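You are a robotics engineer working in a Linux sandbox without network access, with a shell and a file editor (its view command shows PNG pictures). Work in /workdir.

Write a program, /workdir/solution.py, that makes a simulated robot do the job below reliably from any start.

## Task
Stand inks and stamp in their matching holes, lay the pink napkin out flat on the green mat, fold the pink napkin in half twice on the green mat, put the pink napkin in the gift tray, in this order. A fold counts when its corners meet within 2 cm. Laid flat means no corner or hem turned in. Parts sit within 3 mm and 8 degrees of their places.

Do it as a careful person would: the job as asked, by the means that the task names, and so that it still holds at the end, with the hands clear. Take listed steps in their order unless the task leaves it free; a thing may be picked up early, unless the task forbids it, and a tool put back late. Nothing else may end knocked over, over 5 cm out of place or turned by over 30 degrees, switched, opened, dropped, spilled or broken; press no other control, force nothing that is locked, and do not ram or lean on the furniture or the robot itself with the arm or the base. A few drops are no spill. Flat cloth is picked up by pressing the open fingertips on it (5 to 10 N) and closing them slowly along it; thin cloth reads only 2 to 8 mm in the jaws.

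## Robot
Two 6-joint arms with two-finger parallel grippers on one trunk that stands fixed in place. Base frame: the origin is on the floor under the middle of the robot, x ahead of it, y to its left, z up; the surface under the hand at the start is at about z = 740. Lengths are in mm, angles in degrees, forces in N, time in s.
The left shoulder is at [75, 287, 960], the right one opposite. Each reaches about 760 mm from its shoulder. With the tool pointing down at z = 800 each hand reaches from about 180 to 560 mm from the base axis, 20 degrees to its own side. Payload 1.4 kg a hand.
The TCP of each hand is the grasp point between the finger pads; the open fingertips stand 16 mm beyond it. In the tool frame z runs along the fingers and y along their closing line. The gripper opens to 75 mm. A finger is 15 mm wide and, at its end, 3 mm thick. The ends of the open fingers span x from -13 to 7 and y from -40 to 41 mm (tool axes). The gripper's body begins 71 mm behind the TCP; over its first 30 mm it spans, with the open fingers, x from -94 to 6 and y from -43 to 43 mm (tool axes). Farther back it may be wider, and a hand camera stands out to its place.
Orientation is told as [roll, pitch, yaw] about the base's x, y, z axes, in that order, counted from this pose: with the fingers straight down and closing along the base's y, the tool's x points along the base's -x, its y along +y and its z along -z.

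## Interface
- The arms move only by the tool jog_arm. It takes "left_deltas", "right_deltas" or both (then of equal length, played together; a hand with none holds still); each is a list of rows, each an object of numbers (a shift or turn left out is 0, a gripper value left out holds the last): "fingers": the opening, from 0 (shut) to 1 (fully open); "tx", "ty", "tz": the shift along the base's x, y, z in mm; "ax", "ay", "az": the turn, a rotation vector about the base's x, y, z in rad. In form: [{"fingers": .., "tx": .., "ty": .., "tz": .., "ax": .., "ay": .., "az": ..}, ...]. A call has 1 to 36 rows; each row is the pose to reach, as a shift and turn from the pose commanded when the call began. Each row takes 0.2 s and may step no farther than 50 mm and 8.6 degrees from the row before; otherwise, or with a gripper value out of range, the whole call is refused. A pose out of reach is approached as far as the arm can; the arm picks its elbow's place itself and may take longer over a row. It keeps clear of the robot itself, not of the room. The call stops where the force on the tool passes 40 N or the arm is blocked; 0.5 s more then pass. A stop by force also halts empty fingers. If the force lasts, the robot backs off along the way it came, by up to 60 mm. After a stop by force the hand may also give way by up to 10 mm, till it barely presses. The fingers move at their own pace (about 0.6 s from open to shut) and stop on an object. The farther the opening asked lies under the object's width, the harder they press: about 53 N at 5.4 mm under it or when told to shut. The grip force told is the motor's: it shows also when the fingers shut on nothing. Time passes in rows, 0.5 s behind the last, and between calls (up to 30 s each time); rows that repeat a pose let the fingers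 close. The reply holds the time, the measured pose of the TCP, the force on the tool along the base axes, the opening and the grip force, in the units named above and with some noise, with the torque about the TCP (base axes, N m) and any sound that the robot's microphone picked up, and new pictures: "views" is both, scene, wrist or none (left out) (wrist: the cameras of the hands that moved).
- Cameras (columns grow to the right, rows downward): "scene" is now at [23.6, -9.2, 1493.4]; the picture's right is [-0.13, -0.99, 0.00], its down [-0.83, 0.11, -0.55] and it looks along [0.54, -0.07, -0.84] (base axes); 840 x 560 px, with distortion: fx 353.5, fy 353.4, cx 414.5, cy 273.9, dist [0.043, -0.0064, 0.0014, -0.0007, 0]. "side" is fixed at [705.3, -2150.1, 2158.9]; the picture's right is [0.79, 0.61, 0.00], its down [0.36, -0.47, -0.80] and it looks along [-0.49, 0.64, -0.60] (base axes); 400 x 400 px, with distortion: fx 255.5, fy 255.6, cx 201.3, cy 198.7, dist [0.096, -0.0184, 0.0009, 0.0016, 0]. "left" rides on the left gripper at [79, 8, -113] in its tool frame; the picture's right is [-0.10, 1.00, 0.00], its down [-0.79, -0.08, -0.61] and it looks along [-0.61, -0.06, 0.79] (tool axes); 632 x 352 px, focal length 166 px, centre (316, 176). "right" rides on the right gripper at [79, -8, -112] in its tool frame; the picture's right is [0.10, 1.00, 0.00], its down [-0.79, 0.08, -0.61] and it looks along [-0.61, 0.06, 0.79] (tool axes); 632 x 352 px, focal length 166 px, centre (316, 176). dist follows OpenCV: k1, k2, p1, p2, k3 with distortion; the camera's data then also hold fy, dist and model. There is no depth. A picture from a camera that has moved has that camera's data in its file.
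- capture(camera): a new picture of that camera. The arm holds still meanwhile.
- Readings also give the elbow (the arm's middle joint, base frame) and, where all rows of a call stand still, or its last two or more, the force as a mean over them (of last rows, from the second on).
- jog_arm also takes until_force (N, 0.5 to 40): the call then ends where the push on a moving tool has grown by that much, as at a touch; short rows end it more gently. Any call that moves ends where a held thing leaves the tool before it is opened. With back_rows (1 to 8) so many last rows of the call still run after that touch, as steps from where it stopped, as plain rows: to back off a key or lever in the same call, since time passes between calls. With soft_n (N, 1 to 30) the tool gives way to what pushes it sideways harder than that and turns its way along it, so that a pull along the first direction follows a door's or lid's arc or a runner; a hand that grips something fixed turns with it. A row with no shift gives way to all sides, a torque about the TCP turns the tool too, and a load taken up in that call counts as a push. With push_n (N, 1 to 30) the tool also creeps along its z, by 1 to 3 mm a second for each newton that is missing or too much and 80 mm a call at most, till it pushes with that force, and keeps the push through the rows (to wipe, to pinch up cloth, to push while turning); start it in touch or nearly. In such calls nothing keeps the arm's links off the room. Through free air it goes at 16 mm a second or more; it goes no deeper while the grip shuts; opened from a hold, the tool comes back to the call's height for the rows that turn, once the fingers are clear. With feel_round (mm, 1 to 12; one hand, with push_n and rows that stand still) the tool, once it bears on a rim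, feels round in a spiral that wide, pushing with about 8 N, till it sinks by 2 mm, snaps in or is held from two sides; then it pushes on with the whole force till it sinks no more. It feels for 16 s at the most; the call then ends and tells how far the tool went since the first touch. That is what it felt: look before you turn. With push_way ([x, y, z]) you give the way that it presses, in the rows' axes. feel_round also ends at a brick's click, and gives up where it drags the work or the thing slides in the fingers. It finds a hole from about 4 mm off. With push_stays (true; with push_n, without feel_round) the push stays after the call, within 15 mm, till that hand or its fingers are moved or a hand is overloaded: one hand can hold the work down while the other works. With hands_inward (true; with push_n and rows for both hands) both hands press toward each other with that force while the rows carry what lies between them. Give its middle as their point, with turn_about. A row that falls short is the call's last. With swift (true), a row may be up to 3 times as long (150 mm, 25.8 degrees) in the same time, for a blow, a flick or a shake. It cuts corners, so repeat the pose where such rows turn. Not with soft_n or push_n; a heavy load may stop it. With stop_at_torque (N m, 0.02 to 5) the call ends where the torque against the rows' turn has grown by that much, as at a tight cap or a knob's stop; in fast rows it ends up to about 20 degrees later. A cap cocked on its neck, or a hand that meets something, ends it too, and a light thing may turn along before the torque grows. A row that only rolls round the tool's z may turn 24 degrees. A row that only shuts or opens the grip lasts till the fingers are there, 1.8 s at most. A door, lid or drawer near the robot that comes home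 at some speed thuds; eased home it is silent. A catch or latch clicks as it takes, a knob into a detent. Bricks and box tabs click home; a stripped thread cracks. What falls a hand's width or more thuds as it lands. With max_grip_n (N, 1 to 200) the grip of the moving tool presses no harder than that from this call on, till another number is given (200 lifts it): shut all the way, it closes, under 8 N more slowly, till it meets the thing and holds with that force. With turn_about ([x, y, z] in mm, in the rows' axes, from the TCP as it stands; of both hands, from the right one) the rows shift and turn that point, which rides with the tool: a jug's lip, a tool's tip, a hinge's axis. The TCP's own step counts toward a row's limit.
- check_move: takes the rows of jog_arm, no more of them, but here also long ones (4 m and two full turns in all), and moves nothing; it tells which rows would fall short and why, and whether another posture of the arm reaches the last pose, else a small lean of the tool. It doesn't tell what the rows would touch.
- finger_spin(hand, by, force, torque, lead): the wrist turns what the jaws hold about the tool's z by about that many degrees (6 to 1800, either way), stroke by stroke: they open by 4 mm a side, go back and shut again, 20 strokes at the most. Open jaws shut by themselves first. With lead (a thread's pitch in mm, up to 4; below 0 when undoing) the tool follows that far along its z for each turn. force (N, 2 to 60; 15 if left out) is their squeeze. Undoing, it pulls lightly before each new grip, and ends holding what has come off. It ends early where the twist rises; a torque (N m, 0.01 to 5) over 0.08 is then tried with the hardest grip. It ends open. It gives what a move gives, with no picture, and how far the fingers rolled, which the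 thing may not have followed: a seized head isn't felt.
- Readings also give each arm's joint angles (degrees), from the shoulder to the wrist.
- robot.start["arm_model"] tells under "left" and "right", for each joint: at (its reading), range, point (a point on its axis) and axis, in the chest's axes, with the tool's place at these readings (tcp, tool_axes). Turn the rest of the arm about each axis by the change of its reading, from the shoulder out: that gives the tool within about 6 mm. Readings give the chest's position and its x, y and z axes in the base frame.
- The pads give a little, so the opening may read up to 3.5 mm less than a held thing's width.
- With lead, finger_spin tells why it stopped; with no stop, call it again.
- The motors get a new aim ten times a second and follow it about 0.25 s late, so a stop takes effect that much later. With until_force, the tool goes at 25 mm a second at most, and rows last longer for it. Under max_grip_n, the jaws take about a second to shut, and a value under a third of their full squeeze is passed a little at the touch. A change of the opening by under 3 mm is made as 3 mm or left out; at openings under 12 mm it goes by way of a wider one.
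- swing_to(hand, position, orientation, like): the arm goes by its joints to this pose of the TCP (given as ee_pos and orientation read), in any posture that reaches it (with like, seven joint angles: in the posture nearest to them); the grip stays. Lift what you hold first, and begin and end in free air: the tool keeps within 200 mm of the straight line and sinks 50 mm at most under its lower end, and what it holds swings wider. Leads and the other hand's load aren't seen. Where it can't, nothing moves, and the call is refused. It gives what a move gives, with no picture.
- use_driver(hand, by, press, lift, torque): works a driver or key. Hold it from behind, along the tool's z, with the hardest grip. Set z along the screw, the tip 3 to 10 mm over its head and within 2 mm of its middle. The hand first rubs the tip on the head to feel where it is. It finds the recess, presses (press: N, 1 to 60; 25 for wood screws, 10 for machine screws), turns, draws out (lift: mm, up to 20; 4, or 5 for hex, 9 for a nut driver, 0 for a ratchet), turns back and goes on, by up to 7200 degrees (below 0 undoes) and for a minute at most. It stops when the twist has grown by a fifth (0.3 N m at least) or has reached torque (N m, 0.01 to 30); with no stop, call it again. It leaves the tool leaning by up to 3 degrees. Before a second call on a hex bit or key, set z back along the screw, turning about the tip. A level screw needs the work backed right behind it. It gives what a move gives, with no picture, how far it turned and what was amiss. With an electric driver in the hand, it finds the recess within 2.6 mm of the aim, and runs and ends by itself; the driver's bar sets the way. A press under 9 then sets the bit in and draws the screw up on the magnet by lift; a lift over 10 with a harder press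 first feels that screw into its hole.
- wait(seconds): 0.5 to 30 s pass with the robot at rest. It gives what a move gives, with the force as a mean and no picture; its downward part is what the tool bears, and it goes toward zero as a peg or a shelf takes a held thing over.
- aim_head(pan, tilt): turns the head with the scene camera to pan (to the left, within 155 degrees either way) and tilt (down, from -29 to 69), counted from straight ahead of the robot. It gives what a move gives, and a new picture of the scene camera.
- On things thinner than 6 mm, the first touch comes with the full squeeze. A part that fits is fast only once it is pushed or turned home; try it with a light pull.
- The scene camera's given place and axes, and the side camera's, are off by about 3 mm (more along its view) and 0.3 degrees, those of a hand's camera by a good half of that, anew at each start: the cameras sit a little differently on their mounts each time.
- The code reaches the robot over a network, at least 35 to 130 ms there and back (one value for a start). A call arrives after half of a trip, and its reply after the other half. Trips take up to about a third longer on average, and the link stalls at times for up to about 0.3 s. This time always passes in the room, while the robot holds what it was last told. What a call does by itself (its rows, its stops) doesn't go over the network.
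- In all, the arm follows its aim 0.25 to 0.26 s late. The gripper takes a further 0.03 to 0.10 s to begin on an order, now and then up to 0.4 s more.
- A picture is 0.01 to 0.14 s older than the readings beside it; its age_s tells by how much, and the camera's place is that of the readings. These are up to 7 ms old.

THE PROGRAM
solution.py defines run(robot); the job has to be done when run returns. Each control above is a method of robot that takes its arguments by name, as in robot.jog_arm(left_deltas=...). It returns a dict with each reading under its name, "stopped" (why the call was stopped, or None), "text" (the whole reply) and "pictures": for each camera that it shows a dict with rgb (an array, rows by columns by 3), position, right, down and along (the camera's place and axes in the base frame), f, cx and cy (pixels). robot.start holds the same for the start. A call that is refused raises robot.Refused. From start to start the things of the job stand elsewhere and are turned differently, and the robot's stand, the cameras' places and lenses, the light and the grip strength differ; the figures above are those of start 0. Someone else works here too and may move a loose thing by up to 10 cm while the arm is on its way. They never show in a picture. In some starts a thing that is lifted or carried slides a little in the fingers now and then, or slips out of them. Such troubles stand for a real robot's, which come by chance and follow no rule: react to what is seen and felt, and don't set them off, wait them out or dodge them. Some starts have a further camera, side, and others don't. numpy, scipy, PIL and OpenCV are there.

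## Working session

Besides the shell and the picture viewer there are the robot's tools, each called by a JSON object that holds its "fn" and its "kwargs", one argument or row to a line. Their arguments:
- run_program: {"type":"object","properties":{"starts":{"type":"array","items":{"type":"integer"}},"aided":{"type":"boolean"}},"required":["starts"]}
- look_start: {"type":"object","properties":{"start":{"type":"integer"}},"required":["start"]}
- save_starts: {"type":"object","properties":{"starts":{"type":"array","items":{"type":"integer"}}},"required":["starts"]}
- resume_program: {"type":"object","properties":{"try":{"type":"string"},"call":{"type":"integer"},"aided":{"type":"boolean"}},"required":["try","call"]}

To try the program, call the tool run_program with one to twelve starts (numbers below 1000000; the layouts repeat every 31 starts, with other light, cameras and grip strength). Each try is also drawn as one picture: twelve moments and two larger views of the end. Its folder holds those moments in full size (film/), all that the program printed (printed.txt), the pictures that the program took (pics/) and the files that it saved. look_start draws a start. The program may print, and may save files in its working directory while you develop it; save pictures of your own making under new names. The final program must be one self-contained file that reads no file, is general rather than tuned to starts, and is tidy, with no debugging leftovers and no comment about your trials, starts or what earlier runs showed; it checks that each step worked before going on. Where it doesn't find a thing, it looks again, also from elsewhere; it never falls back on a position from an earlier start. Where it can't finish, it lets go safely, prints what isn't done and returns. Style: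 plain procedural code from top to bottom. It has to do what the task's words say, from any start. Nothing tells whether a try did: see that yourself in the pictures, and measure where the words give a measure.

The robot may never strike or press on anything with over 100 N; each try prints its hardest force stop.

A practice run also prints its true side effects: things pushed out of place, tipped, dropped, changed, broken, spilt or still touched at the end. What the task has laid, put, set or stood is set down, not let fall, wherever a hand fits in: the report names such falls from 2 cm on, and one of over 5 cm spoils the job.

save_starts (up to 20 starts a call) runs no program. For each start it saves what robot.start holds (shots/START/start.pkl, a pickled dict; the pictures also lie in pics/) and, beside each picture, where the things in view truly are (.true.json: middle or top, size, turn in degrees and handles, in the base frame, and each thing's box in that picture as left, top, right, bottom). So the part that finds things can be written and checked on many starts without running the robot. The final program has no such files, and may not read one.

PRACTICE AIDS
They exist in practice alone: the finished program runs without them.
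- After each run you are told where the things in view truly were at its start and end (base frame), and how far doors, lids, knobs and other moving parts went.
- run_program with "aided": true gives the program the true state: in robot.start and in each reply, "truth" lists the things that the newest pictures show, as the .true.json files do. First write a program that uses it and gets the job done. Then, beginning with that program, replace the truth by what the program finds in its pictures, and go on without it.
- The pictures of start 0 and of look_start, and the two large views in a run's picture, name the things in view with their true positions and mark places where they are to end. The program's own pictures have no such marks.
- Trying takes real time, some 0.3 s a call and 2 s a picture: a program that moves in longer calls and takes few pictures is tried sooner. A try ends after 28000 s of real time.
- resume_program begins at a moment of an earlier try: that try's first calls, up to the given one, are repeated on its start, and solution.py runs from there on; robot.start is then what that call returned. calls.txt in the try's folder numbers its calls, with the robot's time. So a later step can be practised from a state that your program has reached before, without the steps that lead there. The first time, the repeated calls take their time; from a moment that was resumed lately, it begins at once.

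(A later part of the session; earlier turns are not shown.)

```bash
cd /workdir/dev; sed -n 312,332p p4_cloth.py; cat harness.py; cat explib.py; cat exp53.py; cat build.py; cat bv.sh; cat log.sh; cat sumr.py; cat mock.py; cat exp54.py; cat exp55.py
```

```text
        poses = [between(start, goal, share) for start, goal in zip(starts, goals.values())]
        middle, offsets = spread_of(poses)
        for side, (_, R), offset in zip(goals, poses, offsets):
            spot = middle + unit(offset) * max(np.linalg.norm(offset), least)
            paths[side].append(aloft(S, side, spot, MAT_Z + height * length, heading(R[:, 1]) - 90))
    return move(S, {side: path + [goals[side]] for side, path in paths.items()}, step=32, hold=1)


def lay(S, frame, length, holds, slack=0.0):
    """Lifts the held napkin clear and lays it down so that it trails from the frame's origin along its x.

    holds gives each hand's (y in the frame, yaw).  Two hands part by up to slack more, till the napkin is taut.
    """
    def point(side, ahead):
        return from_frame(frame, [ahead, holds[side][0] + np.sign(holds[side][0]) * wider], 0)[:2]

    def stage(ahead, z):
        return {side: aloft(S, side, point(side, ahead), z, yaw) for side, (_, yaw) in holds.items()}

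    top, run, wider = MAT_Z + length + 12, length + 90, 0.0
    while run > length and not all(point(side, run)[0] > max(250, S['mat'][0] - 200)

# ---- development harness
import pickle, base64, zlib, time
np.set_printoptions(precision=1, suppress=True, linewidth=200)
DEV = {'calls': 0, 'truth': {}, 'n': 0, 'T0': time.time()}
class Wrap:
    def __init__(self, robot):
        self.r = robot; self.start = robot.start; self.Refused = robot.Refused; self.note(robot.start)
    def note(self, rep):
        for t in rep.get('truth', []) or []:
            DEV['truth'][t['name'] + ('_top' if 'top' in t else '')] = t
        if 't' in rep: DEV['t'] = rep['t']
    def __getattr__(self, name):
        def call(**k):
            if time.time() - DEV['T0'] > DEV.get('limit', 3300): DEV['limit'] = 1e9; raise TimeoutError('dev limit')
            DEV['calls'] += 1
            rep = getattr(self.r, name)(**k); self.note(rep)
            odd = [l for l in rep['text'].split('\n') if not l.startswith(('t:', 'left_', 'right_', 'chest', 'head pan', 'left joints allow', 'right joints allow', 'taken', 'hardest', 'stops so far', 'stopped'))]
            if odd: print('NOTE', DEV['calls'], odd)
            return rep
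        return call
def nap():
    t = DEV['truth'].get('pink napkin'); return np.array(t['own_corners']) if t else np.zeros((4, 3))
def say(*a):
    print('[%d %.0fs r%.0f]' % (DEV['calls'], DEV.get('t', 0), time.time() - DEV['T0']), *a)
def naplog(tag):
    t = DEV['truth'].get('pink napkin')
    if t: say(tag, 'open', t['lies_open'], 'top', t['top_z'], np.array(t['own_corners']).astype(int).tolist(), {k: v for k, v in t.items() if k not in ('name', 'centre', 'corners', 'top_z', 'own_corners', 'lies_open', 'box')} or '')
def keep(S, pic, tag=''):
    DEV['n'] += 1
    pickle.dump((pic, dict(DEV['truth']), {s: hand(S, s) for s in SIDES}, {s: width(S, s) for s in SIDES}, S.get('mat')), open('p%03d_%s_%s.pkl' % (DEV['calls'], pic.get('side', 'head'), tag), 'wb'))
    return pic
def checkpoint(S, tag):
    d = {k: v for k, v in S.items() if k not in ('robot', 'reply')}
    pickle.dump((d, DEV['calls'], DEV['truth']), open('ck_%s.pkl' % tag, 'wb')); say('checkpoint', tag)
def restore(robot):
    d, DEV['calls'], DEV['truth'] = pickle.loads(zlib.decompress(base64.b64decode(RESUME)))
    robot = Wrap(robot)
    S = dict({'astray': set(), 'let go at': []}, **d, robot=robot, reply=robot.start)
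    if 't' not in robot.start:
        S['reply'] = robot.wait(seconds=0.5)
    return S
RESUME = None
def leads(S): return {s: np.degrees(S['command'][s] - joints_read(S, s)).round(1).tolist() for s in SIDES}
NAMES = dict(blue='blue ink bottle', red='red ink bottle', yellow='yellow ink bottle', green='green ink bottle', brown='snowflake stamp')
def truth_error(S, colour, foot):
    T = DEV['truth']
    if NAMES[colour] not in T: return None
    return foot[:2] - T[NAMES[colour]]['centre'][:2] - S['mat'][:2] + T['green mat_top']['top'][:2], T[NAMES[colour]]['tilt']
def truth_hole(colour):
    T = DEV['truth']
    if NAMES[colour] not in T: return None
    t, b = T['gift tray'], T[NAMES[colour]]
    return b['centre'][:2] - from_frame(np.r_[t['centre'][:2], np.radians(t['yaw'])], HOLES[colour], 0)[:2], b['foot_top_z'][0], b['tilt']
def corners(S): return nap()[:,:2]+S['mat'][:2]-DEV['truth'].get('green mat_top',{'top':S['mat']})['top'][:2]

import traceback
def flat_errors(S):
    C=nap()[:,:2];return np.array([np.linalg.norm(C[k]-C[k-1]) for k in range(4)]+[np.linalg.norm(C[0]-C[2]),np.linalg.norm(C[1]-C[3])]).astype(int)
def gaps():
    C=nap();return np.array([np.linalg.norm(C[a]-C[b]) for a,b in ((0,1),(2,3),(1,2),(3,0),(0,2),(1,3))]).astype(int)
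def shown(S,tag):
    S['tag']=tag;line=look_at_napkin(S);C=four_corners(line)
    say('RESULT',tag,gaps(),np.linalg.norm(C-np.roll(C,1,0),axis=1).astype(int),np.array(cv2.minAreaRect(np.float32(line))[1]).astype(int),int(area(line)**.5),S.get('F'));return line
def judged(S,line):
    C=four_corners(line);fr=S.get('last',np.zeros(3))
    say('JUDGE',S['tag'],gaps(),'rect',np.array(sorted(cv2.minAreaRect(np.float32(line))[1])).astype(int),'area',int(area(line)**.5),'sides',np.linalg.norm(C-np.roll(C,1,0),axis=1).astype(int),to_frame(fr,corners(S)).T.round().astype(int).tolist(),(nap()[:,2]-742).astype(int))
corners_true = corners
_stand_parts=stand_parts
def stand_parts(S):
    try: _stand_parts(S)
    except Trouble as t: say('PARTS FAILED',t); S['heap']=[]; withdraw(S)
def ask(S,paths):
    rows={}
    for side,poses in paths.items():
        p0,R0=forward(side,S['command'][side]);rows[side+'_deltas']=[]
        for pose in poses:
            p,R=forward(side,joints_for(S,side,*pose))
            rows[side+'_deltas'].append(dict(zip(('tx','ty','tz','ax','ay','az'),map(float,np.r_[p-p0,rotvec(R@R0.T)]))))
    DEV['calls']+=1
    return S['robot'].r.check_move(**rows)['text']
def revive(robot,call):
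    S=restore(robot);DEV['calls']=call
    for side in SIDES: start_afresh(S,side)
    look_for_tray(S);return S
def state(S,tag):
    S['tag']=tag;line=look_at_napkin(S)
    say('STATE',tag,'area %.3f rough %.1f'%(area(line)/312**2,roughness(line)),'depth',depth_in(line,corners(S)).round(),'z',(nap()[:,2]-742).round());return line
def closeup(S,side,xy,yaw=None):
    travel(S,side,aloft(S,side,xy,MAT_Z+25,yaw),hold=1,fingers={side:60});keep(S,hand_picture(S,side),'close')
def closeups(S,line):
    try:
        C=corners(S);c=line.mean(0);spots=[C.mean(0)] if np.ptp(C,axis=0).max()<120 else [C[C[:,1].argmin()],C[C[:,1].argmax()]]
        for xy in spots:
            side='right' if len(spots)==1 or xy[1]<c[1] else 'left'
            for lean in (0,28)[:3-len(spots)]:
                p=at(xy+8*unit(c-xy),MAT_Z+32);f=reaching(S,side,p,heading(c-xy),lean,5)
                if f and room(S,side,tips_at(p,tool(*f)),hand_points(75))>5:
                    travel(S,side,tips_at(p,tool(*f)),hold=2,fingers={side:75});keep(S,hand_picture(S,side),'close')
            withdraw(S,[side])
    except TimeoutError: raise
    except Exception: print(traceback.format_exc())
_set_down=set_down
def set_down(S,side,colour,held,foot,yaw):
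    if 'drop' not in DEV:
        DEV['rng']=np.random.default_rng(int(abs(S['robot'].start['left_ee_pos'][0])*10));DEV['drop']=int(DEV['rng'].integers(0,9))
    DEV['drop']-=1
    if DEV['drop']!=-1: return _set_down(S,side,colour,held,foot,yaw)
    carry_part(S,side,colour,held,foot+UP*16,yaw);p,R=S['aim'][side];T=rot(np.radians(38)*at(toward(DEV['rng'].uniform(0,360)),0))
    if min(margin(S,side,p,T@R),room(S,side,(p,T@R),hand_points(60),colour))<3: T=T.T
    if min(margin(S,side,p,T@R),room(S,side,(p,T@R),hand_points(60),colour))>3: move(S,{side:(p,T@R)},hold=1)
    say('DROPPED',colour);let_go(S,side,70)
_pack=pack_napkin
def pack_napkin(S,undone):
    _pack(S,undone);say('FINISHED',undone)
    while time.time()-DEV['T0']<2400:
        take_out(S);_pack(S,undone);say('FINISHED',undone)
import sys,base64,zlib,pickle,glob
# build.py exp.py [checkpoint.pkl]
s=''.join(open(f).read() for f in sorted(glob.glob('/workdir/dev/p[0-9]_*.py')))
if sys.argv[1]=='final':
    s=''.join(l for l in s.splitlines(True) if '#DEV' not in l)
else:
    s+=open('/workdir/dev/harness.py').read()+open('/workdir/dev/explib.py').read()
    if len(sys.argv)>2:
        b=open(sys.argv[2],'rb').read()
        s+='RESUME = %r\n'%base64.b64encode(zlib.compress(b)).decode()
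        print('resume at call',pickle.loads(b)[1])
    if sys.argv[1]!='dev': s+=open('/workdir/dev/'+sys.argv[1]).read()
compile(s,'solution.py','exec')
open('/workdir/solution.py','w').write(s)
# bv.sh exp ck variant
python3 /workdir/dev/build.py $1 $2 && echo "VARIANT=$3" >> /workdir/solution.py
# log.sh N : printed lines of the newest run (or run N)
d=$(ls -d /workdir/runs/${1:-}*_start* | tail -1); echo $d; grep -v '^ *$' $d/printed.txt | sed 's/array//g; s/, dtype=float32//g; s/  */ /g' | cut -c1-${2:-200}
import sys,glob,re
run=sys.argv[1]
for d in sorted(glob.glob('/workdir/runs/%s_start*'%run),key=lambda s:int(s.split('start')[1])):
    out=[]
    for l in open(d+'/printed.txt'):
        m=re.match(r'\[(\d+) (\d+)s r(\d+)\] (.*)',l)
        if not m:
            if l.startswith('stopped'): out.append('STOP')
            elif l.startswith(('Trouble','Done')): out.append(l.strip()[:30])
            continue
        c,t,r,x=m.groups()
        if x.startswith('checkpoint parts'): out.append('parts@r%s'%r)
        elif x.startswith(('SETBACK','PARTS')): out.append(x[:22])
        elif x.startswith('RESULT'):
            tag=x.split()[1];a,ro=re.search(r'area (\S+) rough (\S+)',x).groups()
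            out.append({'spread':'s','stroke':'K','flip':'F','pull':'p','open':'o','hang':'h'}.get(tag,tag[:2])+(str(round(float(ro))) if ro!='inf' else '.%d'%(100*float(a))))
        elif x.startswith('JUDGE'):
            g=sorted(map(int,re.search(r'\[([ \d]+)\]',x).group(1).split()));tag=x.split()[1]
            out.append('<%s %d %s r%s>'%(tag,g[1] if tag=='fold1' else g[-1],'x'.join(re.search(r'rect \[([ \d]+)\]',x).group(1).split()),r))
    print(d.split('start')[1]+':',' '.join(out))
# mock.py checkpoint.pkl head pictures...  : runs solution.py on a perfect robot that shows these pictures in turn
import sys,pickle,base64,zlib,os,numpy as np
src=open('/workdir/solution.py').read();G={};exec(compile(src,'solution.py','exec'),G)
ck=open(sys.argv[1],'rb').read();G['RESUME']=base64.b64encode(zlib.compress(ck)).decode();S0=pickle.loads(ck)[0]
pics=[pickle.load(open(f,'rb'))[0] for f in sys.argv[2:]];os.chdir('/tmp/x')
Rot=G['Rotation'];DOWN=G['DOWN']
class Mock:
    Refused=ValueError
    def __init__(s):
        s.pose={k:G['forward'](k,S0['command'][k]) for k in ('left','right')};s.w=dict(left=75,right=75);s.t=0;s.start=s.reply()
    def reply(s):
        r={'t':s.t,'stopped':None,'text':'t: 0','pictures':{k:s.pic(k) for k in s.pose}}
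        for k,(p,R) in s.pose.items():
            r[k+'_ee_pos']=list(p);r[k+'_orientation']=list(Rot.from_matrix(R@DOWN).as_euler('xyz',degrees=True));r[k+'_width']=s.w[k];r[k+'_force']=[0,0,0];r[k+"_joint angles"]=[0]*7
        return r
    def pic(s,k):
        p,R=s.pose[k];A=R@np.array([[0,1,0],[-.79,0,-.61],[-.61,0,.79]]).T
        return dict(rgb=np.zeros((352,632,3),np.uint8),position=p+R@[79,0,-112],right=A[:,0],down=A[:,1],along=A[:,2],f=166,cx=316,cy=176)
    def swing_to(s,**k): return s.reply()
    def jog_arm(s,**k):
        for side in s.pose:
            rows=k.get(side+'_deltas')
            if not rows: continue
            p0,R0=last=s.pose[side];assert len(rows)<=36
            for r in rows:
                p=p0+[r.get(a,0) for a in('tx','ty','tz')];R=G['rot']([r.get(a,0) for a in('ax','ay','az')])@R0
                assert np.linalg.norm(p-last[0])<=(150 if k.get("swift") else 50) and np.degrees(np.linalg.norm(G['rotvec'](R@last[1].T)))<=(25.8 if k.get("swift") else 8.6)
                last=p,R
                if 'fingers' in r: s.w[side]=max(75*r['fingers'],1.5)
            s.pose[side]=last;n=len(rows)
            if os.environ.get('V'): print('   ',side,n,(p+16*R[:,2]).round(),np.degrees(G['inverse'](side,p,R)).round(),s.w[side])
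        s.t+=0.2*n+0.6;return s.reply()
    def wait(s,**k): return s.reply()
    def aim_head(s,**k): return s.capture()
    def capture(s,**k):
        r=s.reply();r['pictures']={'scene':G['nudged'](pics.pop(0) if len(pics)>1 else pics[0],-S0['head error'])};return r
G['run'](Mock())
def run(robot):
    S=restore(robot);look_for_tray(S)
    try: pack_napkin(S,[])
    except Trouble as t: print(t)
def run(robot):
    S=restore(robot);look_for_tray(S);S['heap']=[]
    for h in (142,30):
        ax=at(toward(h),0);f=at((331,-184),754)-28*ax
        globals()['lying_part']=lambda *a:(f+[1,1,0],ax)
        globals()['width']=lambda S,side:24
        stand_up(S,'blue',f,ax);withdraw(S)
    globals()['width']=lambda S,side:S['reply'][side+'_width']
    globals()['gaps']=lambda:np.zeros(6)
    globals()['lay_flat']=lambda S,loose:(lambda l:(l,plan_first_fold(S,l)))(look_at_napkin(S))
    fold_twice(S)
```

```bash
cd /workdir/dev; cat p3_parts.py
```

```text
# ---------------------------------------------------------------- keeping clear of things

WALL_FROM_MAT = 545.0
TRUNK_X = 165.0
TRUNK_Z = 842.0
CAMERA = np.array([79.0, 0.0, -112.0])
# Balls that make up an arm with its joints at zero, as (x, y, z, radius), for each link from the shoulder out.
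ARM_BALLS = ([], [(73, 0, 1139, 58)], [(95, 0, 1277, 83), (220, 0, 1292, 42)],
             [(322, 0, 1280, 54), (327, 0, 1212, 37), (385, 0, 1208, 38)], [(309, 0, 1179, 30)],
             [(370, 0, 1120, 12), (286, 28, 1115, 14), (286, -28, 1115, 14), (200, 0, 1162, 22), (281, 0, 1070, 12)])


def hand_points(opening):
    """Points on the fingers, the gripper's body and the camera, in the tool's axes."""
    points = [(7 - share * (20 + 0.8 * (TIP - z)), way * (opening / 2 + outer * thick), z)
              for z, thick in ((16, 3), (6, 7), (-4, 11), (-14, 15), (-26, 21), (-40, 30), (-55, 38))
              for share in (0, 0.33, 0.67, 1) for way in (-1, 1) for outer in (0, 1)]
    return np.vstack([points, grid([-94, -70, -45, -20, 6], [-43, -20, 0, 20, 43], [-71]),
                      grid([62, 85, 108], [-26, 0, 26], [-95, -140])])


def off_tray(S, points):
    """How far points are from the tray, seen from above."""
    return np.linalg.norm(np.maximum(np.abs(to_frame(S['tray'], points)) - TRAY_HALF, 0), axis=-1)


def within_floor(S, points):
    """How far points are inside the walls round the tray's free floor, seen from above."""
    return (FLOOR_HALF - np.abs(to_frame(S['tray'], points) - FLOOR_MIDDLE)).min(-1)


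def room(S, side, pose, points, spared=None):
    """How far these points of the hand, and the arm, keep from the table, wall, trunk, tray and standing things."""
    p, R = pose
    body, points = points[:, 2] < -60, points @ R.T + p
    pan, shoulder, elbow, wrist = joints_for(S, side, p, R)[:4]
    link = rot([0, 0, pan]) @ rot([0, shoulder + elbow + wrist, 0])
    motors = p + R @ [-44, 0, -166] + np.array([[105, 0, 0], [0, 0, 74], [0, 0, -50]]) @ link.T
    gaps = [points[body, 2].min() - MAT_Z,
            S['mat'][1] + WALL_FROM_MAT - max(points[:, 1].max(), motors[:, 1].max() + 45),
            np.maximum(points[:, 0] - TRUNK_X, points[:, 2] - TRUNK_Z).min(),
            (np.linalg.norm(points[:, :2] - arm_base(side), axis=1) - np.interp(points[:, 2], (920, 960), (62, 90))).min(),
            np.max([off_tray(S, points), within_floor(S, points), points[:, 2] - RIM_Z + 6], 0).min()]
    posts = [(*foot[:2], 13, foot[2] + 40) for colour, foot in S['feet'].items() if colour != spared]
    posts += [(*foot[:2], 11.5, foot[2] + 58) for colour, foot in S['feet'].items() if colour != spared]
    for x, y, radius, top in posts + S['heap']:
        gaps.append(np.maximum(np.hypot(points[:, 0] - x, points[:, 1] - y) - radius, points[:, 2] - top).min())
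    return min(gaps)


def apart(S, poses):
    """How far the arms keep from each other with the hands in these poses."""
    balls = {}
    for side, pose in poses.items():
        R, t, balls[side] = np.eye(3), np.array([0.0, 300.0 * SIDES[side], 0.0]), []
        for point, axis, angle, link in zip(JOINT_POINTS, JOINT_AXES, joints_for(S, side, *pose), ARM_BALLS):
            turn = rot(axis * angle)
            t, R = R @ (point - turn @ point) + t, R @ turn
            balls[side] += [(*(R @ ball[:3] + t), ball[3]) for ball in link]
    left, right = np.array(balls['left'])[:, None], np.array(balls['right'])
    return (np.linalg.norm((left - right)[..., :3], axis=2) - (left + right)[..., 3]).min()


def strain(S, side, pose, points):
    """The cost of a pose that is near the joints' limits or near other things."""
    spare = margin(S, side, *pose)
    if spare < 2:
        return np.inf
    gap = room(S, side, pose, points)
    return 0.6 * max(10 - spare, 0) + max(9 - gap, 0) + 20 * max(2 - gap, 0)


def best_grasp(S, side, colour, foot, leans, grips, picking):
    """The cheapest (cost, yaw, lean, grip) for holding a part that stands at foot.  For picking it has to be in sight."""
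    bearing = heading(foot[:2] - arm_base(side))
    best = (np.inf, None, None, None)
    for height, size in grips:
        points = hand_points(size + (20 if picking else 8))
        for turn, lean in grid(np.arange(-90, 91, 10), leans):
            cost = abs(turn) / 12 + abs(lean - 12) / 5 + (height - 28) / 2 + 4 * S['setbacks'][colour] * S['dice'].random()
            cost += 4 * max(-SIDES[side] * bearing - 62, 0)
            if cost < best[0]:
                R = tool(bearing + turn, lean)
                low, high = tips_at(foot + UP * height, R), tips_at(foot + UP * (height + 70), R)
                spare = min(margin(S, side, *low), margin(S, side, *high))
                if spare > 3:
                    gap = min(room(S, side, low, points, colour), room(S, side, high, points, colour))
                    cost += 0.6 * max(14 - spare, 0) + 0.8 * max(10 - gap, 0) + 5 * max(3 - gap, 0)
                    for p in (low[0], high[0])[:2 * picking]:
                        sight = np.linspace(CAMERA, R.T @ (foot - p), 20)[:-2]
                        cost += 1.5 * np.clip(8 - room(S, side, (p, R), sight, colour), 0, 12)
                    best = min(best, (cost, bearing + turn, lean, (height, size)), key=lambda entry: entry[0])
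    return best


def round_the_base(side, start, goal):
    """Poses from start to goal on a way that keeps off the arm's own base."""
    way = []
    for share in np.linspace(0, 1, 2 + int(np.linalg.norm(goal[0] - start[0]) / 80))[1:]:
        p, R = between(start, goal, share)
        outward = p[:2] - arm_base(side)
        least = min(300, np.linalg.norm(start[0][:2] - arm_base(side)) + 500 * share,
                    np.linalg.norm(goal[0][:2] - arm_base(side)) + 500 * (1 - share))
        way.append((at(arm_base(side) + unit(outward) * max(np.linalg.norm(outward), least), p[2]), R))
    return way


def travel(S, side, goal, clear=870.0, **options):
    """Takes an empty hand up, across and down to a pose, its fingertips at least this high on the way."""
    start = S['aim'][side]
    first, last = [(at(p, max(p[2], clear - TIP * R[2, 2])), R) for p, R in (start, goal)]
    way = [first] if start[0][2] < first[0][2] - 5 else []
    if first[0][2] > last[0][2] + 120:
        first = at(0.3 * start[0] + 0.7 * goal[0], last[0][2] + 70), between(start, goal, 0.7)[1]
        way.append(first)
    return move(S, {side: way + round_the_base(side, first, last) + [goal]}, step=42, **options)


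def withdraw(S, sides=tuple(SIDES)):
    """Lifts the hands straight up and parks them.  Where that way is barred, they first step ahead or outward."""
    for step in ((0, 0, 0), (38, 0, 16), (8, 38, 16), (30, 24, 16)):
        paths = {}
        for side in sides:
            p, R = S['aim'][side]
            if np.linalg.norm(p - parked(side)[0]) > 25:
                p = p + np.multiply(step, [1, SIDES[side], 1])
                paths[side] = [(p, R)] * any(step) + [(at(p, max(p[2], 880)), R), parked(side)]
        if not paths or move(S, paths, step=44, hold=1):
            break
    for side in S['astray'] & set(sides):
        start_afresh(S, side)


# ---------------------------------------------------------------- standing the inks and the stamp in their holes

def hole_place(S, colour):
    return from_frame(S['tray'], HOLES[colour], FLOOR_Z)


def look_for_tray(S):
    """Finds the tray, turning the head if need be, and gives the picture."""
    withdraw(S)
    for pan in (None, 20, -20, 0):
        if pan is not None:
            S['robot'].aim_head(pan=pan, tilt=56)
        pic = head_picture(S)
        tray = find_tray(pic, S['mat'][:2] + [-200, 40], S['mat'][:2] + [250, 500])
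        if tray is not None:
            S['tray'] = tray
            S['feet'] = {colour: hole_place(S, colour) for colour in S['placed']}
            return pic
    raise Trouble('the gift tray is not in view')


def sightings(S, pic, colour, least):
    """The places beside the tray where a picture shows this part standing, the likeliest first."""
    return [foot for score, foot in standing_parts(pic, colour, S['mat'][:2] + [-260, -620], S['mat'][:2] + [330, 300])
            if score > least and off_tray(S, foot) > 10
            and sum(np.linalg.norm(foot - wrong) < 15 for wrong in S['not found at'][colour]) < 3]


def note_parts(S, pic):
    """Notes where the picture shows those parts standing whose places are not known."""
    for colour in PARTS:
        if colour not in S['feet'] and (found := sightings(S, pic, colour, 0.15)):
            S['feet'][colour] = found[0]


def seated(S, pic, colour):
    """How well a picture fits the part standing in its hole."""
    near = hole_place(S, colour) + grid(np.arange(-6, 7), np.arange(-6, 7), [0])
    return part_scores(pic, likeness(pic, colour), PARTS[colour], near, np.tile(UP, (len(near), 1))).max()


def survey(S):
    """Looks for the tray, the parts and the napkin's heap with the head camera, and gives the picture."""
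    before = S.get('tray')
    pic = look_for_tray(S)
    keep(S, pic, 'survey')  #DEV
    if before is None or np.linalg.norm(S['tray'][:2] - before[:2]) > 35:
        S['tray home'] = S['tray']
    S['placed'] = [colour for colour in PARTS if seated(S, pic, colour) > (0.22 if colour in S['placed'] else 0.4)
                   or colour in S['placed'] and not sightings(S, pic, colour, 0.4)]
    S['feet'] = {colour: hole_place(S, colour) for colour in S['placed']}
    note_parts(S, pic)
    cells = from_frame(S['mat'], grid(np.arange(-220, 380, 30), np.arange(-560, 300, 30)), TABLE_Z + 15)
    pink = sample(cv2.blur(likeness(pic, 'pink'), (7, 7)), project(pic, cells)) > 0.6
    S['heap'] = [(x, y, 22, 795) for x, y, _ in cells[pink]]
    return pic


def search(S):
    """Looks over the table with the hands' cameras till a part that is not in its hole shows."""
    for side, ahead, aside in (('right', -60, -330), ('right', 60, -300), ('right', 0, -80), ('left', 0, 120), ('left', 0, 330)):
        spot = at(np.maximum(S['mat'][:2] + [ahead, aside], [350, -520]), 900)
        found = reaching(S, side, spot, None, 0)
        if found and travel(S, side, tips_at(spot, tool(*found)), hold=2):
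            note_parts(S, hand_picture(S, side))
        withdraw(S)
        if len(S['feet']) > len(S['placed']):
            return


def sight_part(S, side, colour, foot, reach, least):
    """Where the hand's camera sees the part standing, near a place, or None."""
    pic = hand_picture(S, side)
    keep(S, pic, colour)  #DEV
    found = standing_parts(pic, colour, foot - reach, foot + reach, foot[2])
    say('sight', colour, [(round(float(a), 2), b - foot) for a, b in found[:2]])  #DEV
    if not found or found[0][0] < least:
        return None
    return fit_part(pic, PARTS[colour], found[0][1], UP, np.eye(6)[:2])[0]


def take_part(S, side, colour, yaw, lean, hold):
    """Grips a standing part.  Gives its foot and axis in the tool's axes, or None if it is not in the hand."""
    foot, R, (height, size) = S['feet'][colour], tool(yaw, lean), hold
    if not travel(S, side, tips_at(foot + UP * 85, R), hold=1, fingers={side: size + 20}):
        return None
    seen = sight_part(S, side, colour, foot, 40, 0.24)
    if seen is None or np.linalg.norm(seen - foot) > 20:
        S['not found at'][colour].append(foot)
        return None
    move(S, {side: tips_at(seen + UP * 66, R)}, step=20, hold=1)
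    settle(S, [side], 3, 2)
    if not move(S, {side: tips_at(seen + UP * height, R)}, step=15, hold=1):
        return None
    settle(S, [side], 2, 3)
    seen = sight_part(S, side, colour, seen, 9, 0.13)
    if seen is None:
        return None
    move(S, {side: tips_at(seen + UP * height, R)}, hold=1)
    settle(S, [side], 1.5, 3)
    grip(S, {side: [size + 10, size + 3, 0, 0, 0]}, rows=5)
    say('gripped', width(S, side), miss(S, side))  #DEV
    if not size - 7 < width(S, side) < size + 7:
        grip(S, {side: size + 20})
        return None
    pic = hand_picture(S, side)
    keep(S, pic, 'held')  #DEV
    exact = place_by_mat(pic, S['mat'], False) if off_rim(S['mat'], seen) < 0 else None
    p, R = hand(S, side)
    if exact:
        back = camera_axes(pic) @ camera_axes(exact).T
        p, R = exact['position'] + back.T @ (p - pic['position']), back.T @ R
    seen = at(p + TIP * R[:, 2], MAT_Z if exact else foot[2])
    seen = fit_part(exact or pic, PARTS[colour], seen, UP, np.eye(6)[:2])[0]
    say('held', exact is not None, 'err', truth_error(S, colour, seen), R.T @ (seen - p - TIP * R[:, 2]))  #DEV
    return {'foot': R.T @ (seen - p), 'axis': R.T @ UP, 'width': width(S, side), 'lean': lean, 'from': (seen, yaw)}


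def holding(held, foot, yaw):
    """The hand's pose that has the held part upright with its foot at a point."""
    R = tool(yaw, held['lean'])
    R = rot(np.cross(R @ held['axis'], UP)) @ R
    return foot - R @ held['foot'], R


def still_held(S, side, held):
    return width(S, side) > held['width'] - 8


def carry_part(S, side, colour, held, foot, yaw):
    """Carries the held part to a point, as low as the things on the way allow.  False if it did not get there."""
    start, goal = S['aim'][side], holding(held, foot, yaw)
    ring = np.c_[circle((0, 0), PARTS[colour]['radius'], 8), np.zeros(8)]
    points = np.vstack([hand_points(held['width']), held['foot'] + ring @ start[1]])
    low = (start[0] + start[1] @ held['foot'])[2]
    for z in (758, 785, 820):
        way = [(start[0] + UP * (max(z, foot[2], low) - low), start[1])]
        way += round_the_base(side, way[0], (goal[0] + UP * max(z - foot[2], 0), goal[1]))
        poses = [between(a, b, share) for a, b in zip(way, way[1:]) for share in np.linspace(0.1, 1, 10)]
        if all(room(S, side, pose, points, colour) > 12 for pose in poses[:-1]):
            break
    say('carry at', z)  #DEV
    return (move(S, {side: way[0]}, step=18) and move(S, {side: way[1:] + [goal]}, step=28, hold=1)
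            and still_held(S, side, held))


def let_go(S, side, opening):
    """Opens the fingers a little and lifts them off what they held."""
    grip(S, {side: opening}, rows=4)
    p, R = hand(S, side)
    S['aim'][side] = p, R
    move(S, {side: (p + UP * 50, R)}, step=14)


def set_down(S, side, colour, held, foot, yaw):
    """Stands the held part at a point or, if the way there is barred, where it was taken from."""
    for foot, yaw in ((foot, yaw), held['from'], held['from']):
        if not still_held(S, side, held) or carry_part(S, side, colour, held, foot + UP * 12, yaw):
            break
    if still_held(S, side, held):
        p, R = S['aim'][side]
        move(S, {side: (p - UP * ((p + R @ held['foot'] - foot)[2] + 5), R)}, step=6, hold=2)
        say('set down', miss(S, side))  #DEV
    let_go(S, side, held['width'] + 22)


def elbow_room(S, colour, spots):
    """How far spots on the table are from the tray, the napkin and the other parts."""
    others = [foot[:2] for name, foot in S['feet'].items() if name != colour] + [post[:2] for post in S['heap']]
    return np.min([off_tray(S, spots)] + [np.linalg.norm(spots[:, :2] - other, axis=1) for other in others], 0)


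def hand_over(S, colour, lean, hold):
    """Stands the part on a free spot of the mat where the left hand can take it with this lean, or else nearer to there."""
    foot = S['feet'][colour]
    spots = from_frame(S['mat'], grid(np.arange(-150, 100, 25), np.arange(-175, 176, 25)), MAT_Z)
    far = np.max([np.linalg.norm(spots[:, :2] - arm_base(side), axis=1) for side in SIDES], 0)
    costs = np.maximum(far, 420) + 4 * np.maximum(90 - elbow_room(S, None, spots), 0) + np.maximum(310 - spots[:, 0], 0)
    options = []
    for spot in spots[np.argsort(costs)[:6]]:
        options.append((best_grasp(S, 'left', colour, spot, [lean], [hold], True)[0] + 0.5 * len(options), spot))
    spot = min(options, key=lambda option: option[0])[1]
    options = [(*best_grasp(S, side, colour, foot, np.arange(-36, 62, 6), PARTS[colour]['grips'], True), side) for side in SIDES]
    cost, yaw, lean, hold, side = min(options, key=lambda option: option[0])
    say('hand over', side, colour, spot, cost, yaw, lean, hold)  #DEV
    held = cost < np.inf and take_part(S, side, colour, yaw, lean, hold)
    if not held:
        return False
    spots = spot + grid(np.arange(-150, 51, 25), np.arange(-350, 1, 25), [0])
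    spots = spots[(elbow_room(S, colour, spots) > 50) & (np.abs(off_rim(S['mat'], spots)) > 20) & (spots[:, 0] > TRUNK_X + 75)]
    for spot in sorted(spots, key=lambda other: np.linalg.norm(other - spot)):
        cost, yaw = best_grasp(S, side, colour, spot, [lean], [hold], False)[:2]
        if cost < 30:
            set_down(S, side, colour, held, at(spot, MAT_Z if off_rim(S['mat'], spot) < 0 else TABLE_Z), yaw)
            return True
    set_down(S, side, colour, held, *held['from'])
    return False


def astride(colour, foot, axis, way, lean):
    """The pose for gripping a lying part, facing its top (way 1) or its foot (-1)."""
    R = tool(heading(way * axis), lean)
    return tips_at(foot + PARTS[colour]['lying grip'][0] * axis + 5 * R[:, 2], R)


def stand_up(S, colour, foot, axis):
    """Grips a part that lies on its side and turns it upright; where no hand can, one turns it round on the table."""
    size, options = PARTS[colour]['lying grip'][1], []
    points, clear = hand_points(size + 22), dict(S, feet={name: spot for name, spot in S['feet'].items() if name != colour})
    for side, (way, lean, tilt) in itertools.product(SIDES, ((1, -40, 90), (-1, 42, -90), *grid([-1, 1], [-15, 5, 25], [0]))):
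        p, R = astride(colour, foot, axis, way, lean)
        cost = max(strain(clear, side, (p + UP * z, R), points) for z in (0, 60)) + 40 * (tilt == 0)
        middle = at(foot + 28 * axis, TABLE_Z + 1)
        for spot, turn in itertools.product(middle + grid([0, -40, 40], [0, -40, 40], [0]), range(-90, 91, 30)):
            yaw = heading(spot[:2] - arm_base(side)) + turn
            about = rot([0, 0, np.radians(yaw)]) @ rot([0, -np.radians(tilt), 0]) @ rot([0, 0, -np.radians(heading(way * axis))])
            end = spot + (tilt == 0) * (PARTS[colour]['radius'] * UP - 28 * about @ axis)
            if cost < np.inf and elbow_room(clear, colour, spot[None])[0] > 35 and spot[0] > TRUNK_X + 60 and (tilt or abs(turn) == 90):
                goal = end + about @ (p - foot), about @ R
                extra = max(strain(clear, side, (goal[0] + UP * z, goal[1]), points) for z in (0, 60))
                options.append((cost + extra + np.linalg.norm(spot - middle) / 10 + 5 * S['dice'].random(), side, way, lean, end, about))
    cost, side, way, lean, end, about = min(options, key=lambda option: option[0], default=[np.inf] * 6)
    say('stand up', colour, foot, round(heading(axis)), cost, side, way, lean, end)  #DEV
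    p, R = astride(colour, foot, axis, way, lean) if cost < 200 else (None, None)
    if p is None or not travel(S, side, (p + UP * 60, R), hold=2, fingers={side: size + 22}):
        return
    pic = hand_picture(S, side)
    keep(S, pic, 'lying')  #DEV
    seen = lying_part(pic, colour, foot + 28 * axis, 1.0)
    if seen is None or seen[1] @ axis < 0.9:
        return
    p, R = astride(colour, *seen, way, lean)
    move(S, {side: (p + UP * 30, R)}, step=20, hold=1)
    settle(S, [side], 2, 3)
    move(S, {side: (p, R)}, step=10, hold=1)
    settle(S, [side], 2, 2)
    grip(S, {side: [size + 12, size + 4, 0, 0, 0]}, rows=5)
    say('gripped lying', width(S, side), miss(S, side))  #DEV
    if abs(width(S, side) - size) < 7:
        p, R = hand(S, side)
        about = about @ rot([0, 0, np.radians(heading(axis) - heading(seen[1]))])
        start, goal = (p + UP * 60, R), (end + about @ (p - seen[0]), about @ R)
        angles = np.linspace(joints_for(S, side, *start), joints_for(S, side, goal[0] + UP * 60, goal[1]), 6)
        if move(S, {side: [true_pose(side, S['model'][side], q) for q in angles]}, step=20, turn=5, hold=1) and move(S, {side: (goal[0] + UP * 12, goal[1])}, step=12, hold=1):
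            settle(S, [side], 2, 2)
        p, R = S['aim'][side]
        move(S, {side: (at(p, goal[0][2] - 4), R)}, step=6, hold=2)
    let_go(S, side, size + 24)


def sight_hole(S, colour):
    """The hole's mouth as the left hand's camera sees it, or None."""
    pic = hand_picture(S, 'left')
    keep(S, pic, 'hole')  #DEV
    seen = place_by_tray(pic, S['tray'], S['placed'])
    if seen is None:
        return None
    mouth = from_frame(S['tray'], HOLES[colour], STRIP_Z)
    return pic['position'] + camera_axes(pic) @ camera_axes(seen).T @ (mouth - seen['position'])


def insert_part(S, colour, held, yaw):
    """Dips the tilted part's near edge into the hole, draws it against the wall, rights it and pushes it home."""
    radius = PARTS[colour]['radius']
    ahead, left = at(toward(yaw), 0), at(toward(yaw + 90), 0)

    def tilted(mouth, off, z, tilt):
        p, R = holding(held, mouth, yaw)
        edge, turn = mouth - radius * ahead, rot(-np.radians(tilt) * left)
        return edge + turn @ (p - edge) + off * ahead + z * UP, turn @ R

    def foot():
        p, R = hand(S, 'left')
        return p + R @ held['foot']

    for pull in (1.5, 2.5, 3.5):
        mouth = sight_hole(S, colour)
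        if mouth is None:
            return False
        move(S, {'left': tilted(mouth, 5, 8, 12)}, step=10, turn=4, hold=1)
        settle(S, ['left'], 2, 2)
        mouth = sight_hole(S, colour)
        if mouth is None:
            return False
        move(S, {'left': tilted(mouth, 5, 4, 12)}, hold=1)
        settle(S, ['left'], 1.5, 3)
        fr = np.r_[mouth[:2], np.radians(yaw)]  #DEV
        say('above', to_frame(fr, foot()), (foot() - mouth)[2].round(1), 'true', truth_hole(colour))  #DEV
        move(S, {'left': tilted(mouth, 3, -2, 12)}, step=4, hold=1)
        for count, (z, tilt) in enumerate(((-4, 12), (-8, 12), (-11, 10), (-14, 8), (-17, 5), (-20, 3))):
            if foot()[2] > mouth[2] - 12:
                move(S, {'left': tilted(mouth, -3 - pull * min(count, 4), z, tilt)}, step=4, turn=0.8, hold=1)
                say((z, tilt), to_frame(fr, foot()), (foot() - mouth)[2].round(1), S['reply']['left_force'])  #DEV
        for row in ((-3, -21, 3), (-1, -27, 0)):
            move(S, {'left': tilted(mouth, *row)}, step=4, turn=0.8, hold=1)
            say(row, to_frame(fr, foot()), (foot() - mouth)[2].round(1), S['reply']['left_force'])  #DEV
        if foot()[2] < mouth[2] - 13 and still_held(S, 'left', held):
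            let_go(S, 'left', held['width'] + 10)
            pic = hand_picture(S, 'left')
            keep(S, pic, 'in' + colour); say('seated', colour, seated(S, pic, colour), truth_hole(colour))  #DEV
            return seated(S, pic, colour) > 0.05
        move(S, {'left': holding(held, mouth + UP * 15, yaw)}, step=8, hold=1)
    return False


def stand_part(S, colour):
    """Takes a part one step on: over to the left hand, or into its hole.  False after a setback."""
    hole, foot = hole_place(S, colour), S['feet'][colour]
    cost, yaw, lean, hold = best_grasp(S, 'left', colour, hole, np.arange(-6, 58, 4), PARTS[colour]['grips'], False)
    say('==', colour, hole, cost, yaw, lean, hold, foot)  #DEV
    if cost == np.inf:
        return False
    cost, pick_yaw = best_grasp(S, 'left', colour, foot, [lean], [hold], True)[:2]
    if cost > 30 + 4 * S['setbacks'][colour] or off_rim(S['mat'], foot) > -20:
        return hand_over(S, colour, lean, hold)
    held = take_part(S, 'left', colour, pick_yaw, lean, hold)
    if held is None:
        return False
    if carry_part(S, 'left', colour, held, at(hole, STRIP_Z + 20), yaw) and insert_part(S, colour, held, yaw):
        S['placed'].append(colour)
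        return True
    if width(S, 'left') < held['width'] + 5:
        set_down(S, 'left', colour, held, *held['from'])
    return False


def stand_parts(S):
    """Stands each part in its hole, the hole farthest from the left arm first."""
    S.update({'placed': [], 'setbacks': dict.fromkeys(PARTS, 0), 'not found at': {colour: [] for colour in PARTS}})
    for _ in range(45):
        pic = survey(S)
        if len(S['placed']) == len(PARTS):
            S['heap'] = []
            return
        if len(S['feet']) == len(S['placed']):
            search(S)
        todo = [colour for colour in S['feet'] if colour not in S['placed'] and S['setbacks'][colour] < 8]
        if not todo:
            break
        colour = max(todo, key=lambda name: np.linalg.norm(hole_place(S, name)[:2] - arm_base('left')) - 200 * (S['setbacks'][name] // 3))
        if fallen := S['setbacks'][colour] % 4 < 3 and lying_part(pic, colour, S['feet'][colour], 1.12):
            stand_up(S, colour, *fallen)
        if fallen or not stand_part(S, colour):
            S['setbacks'][colour] += 1
            say('SETBACK', colour)  #DEV
    raise Trouble('not in their holes: ' + ', '.join(colour for colour in PARTS if colour not in S['placed']))
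```

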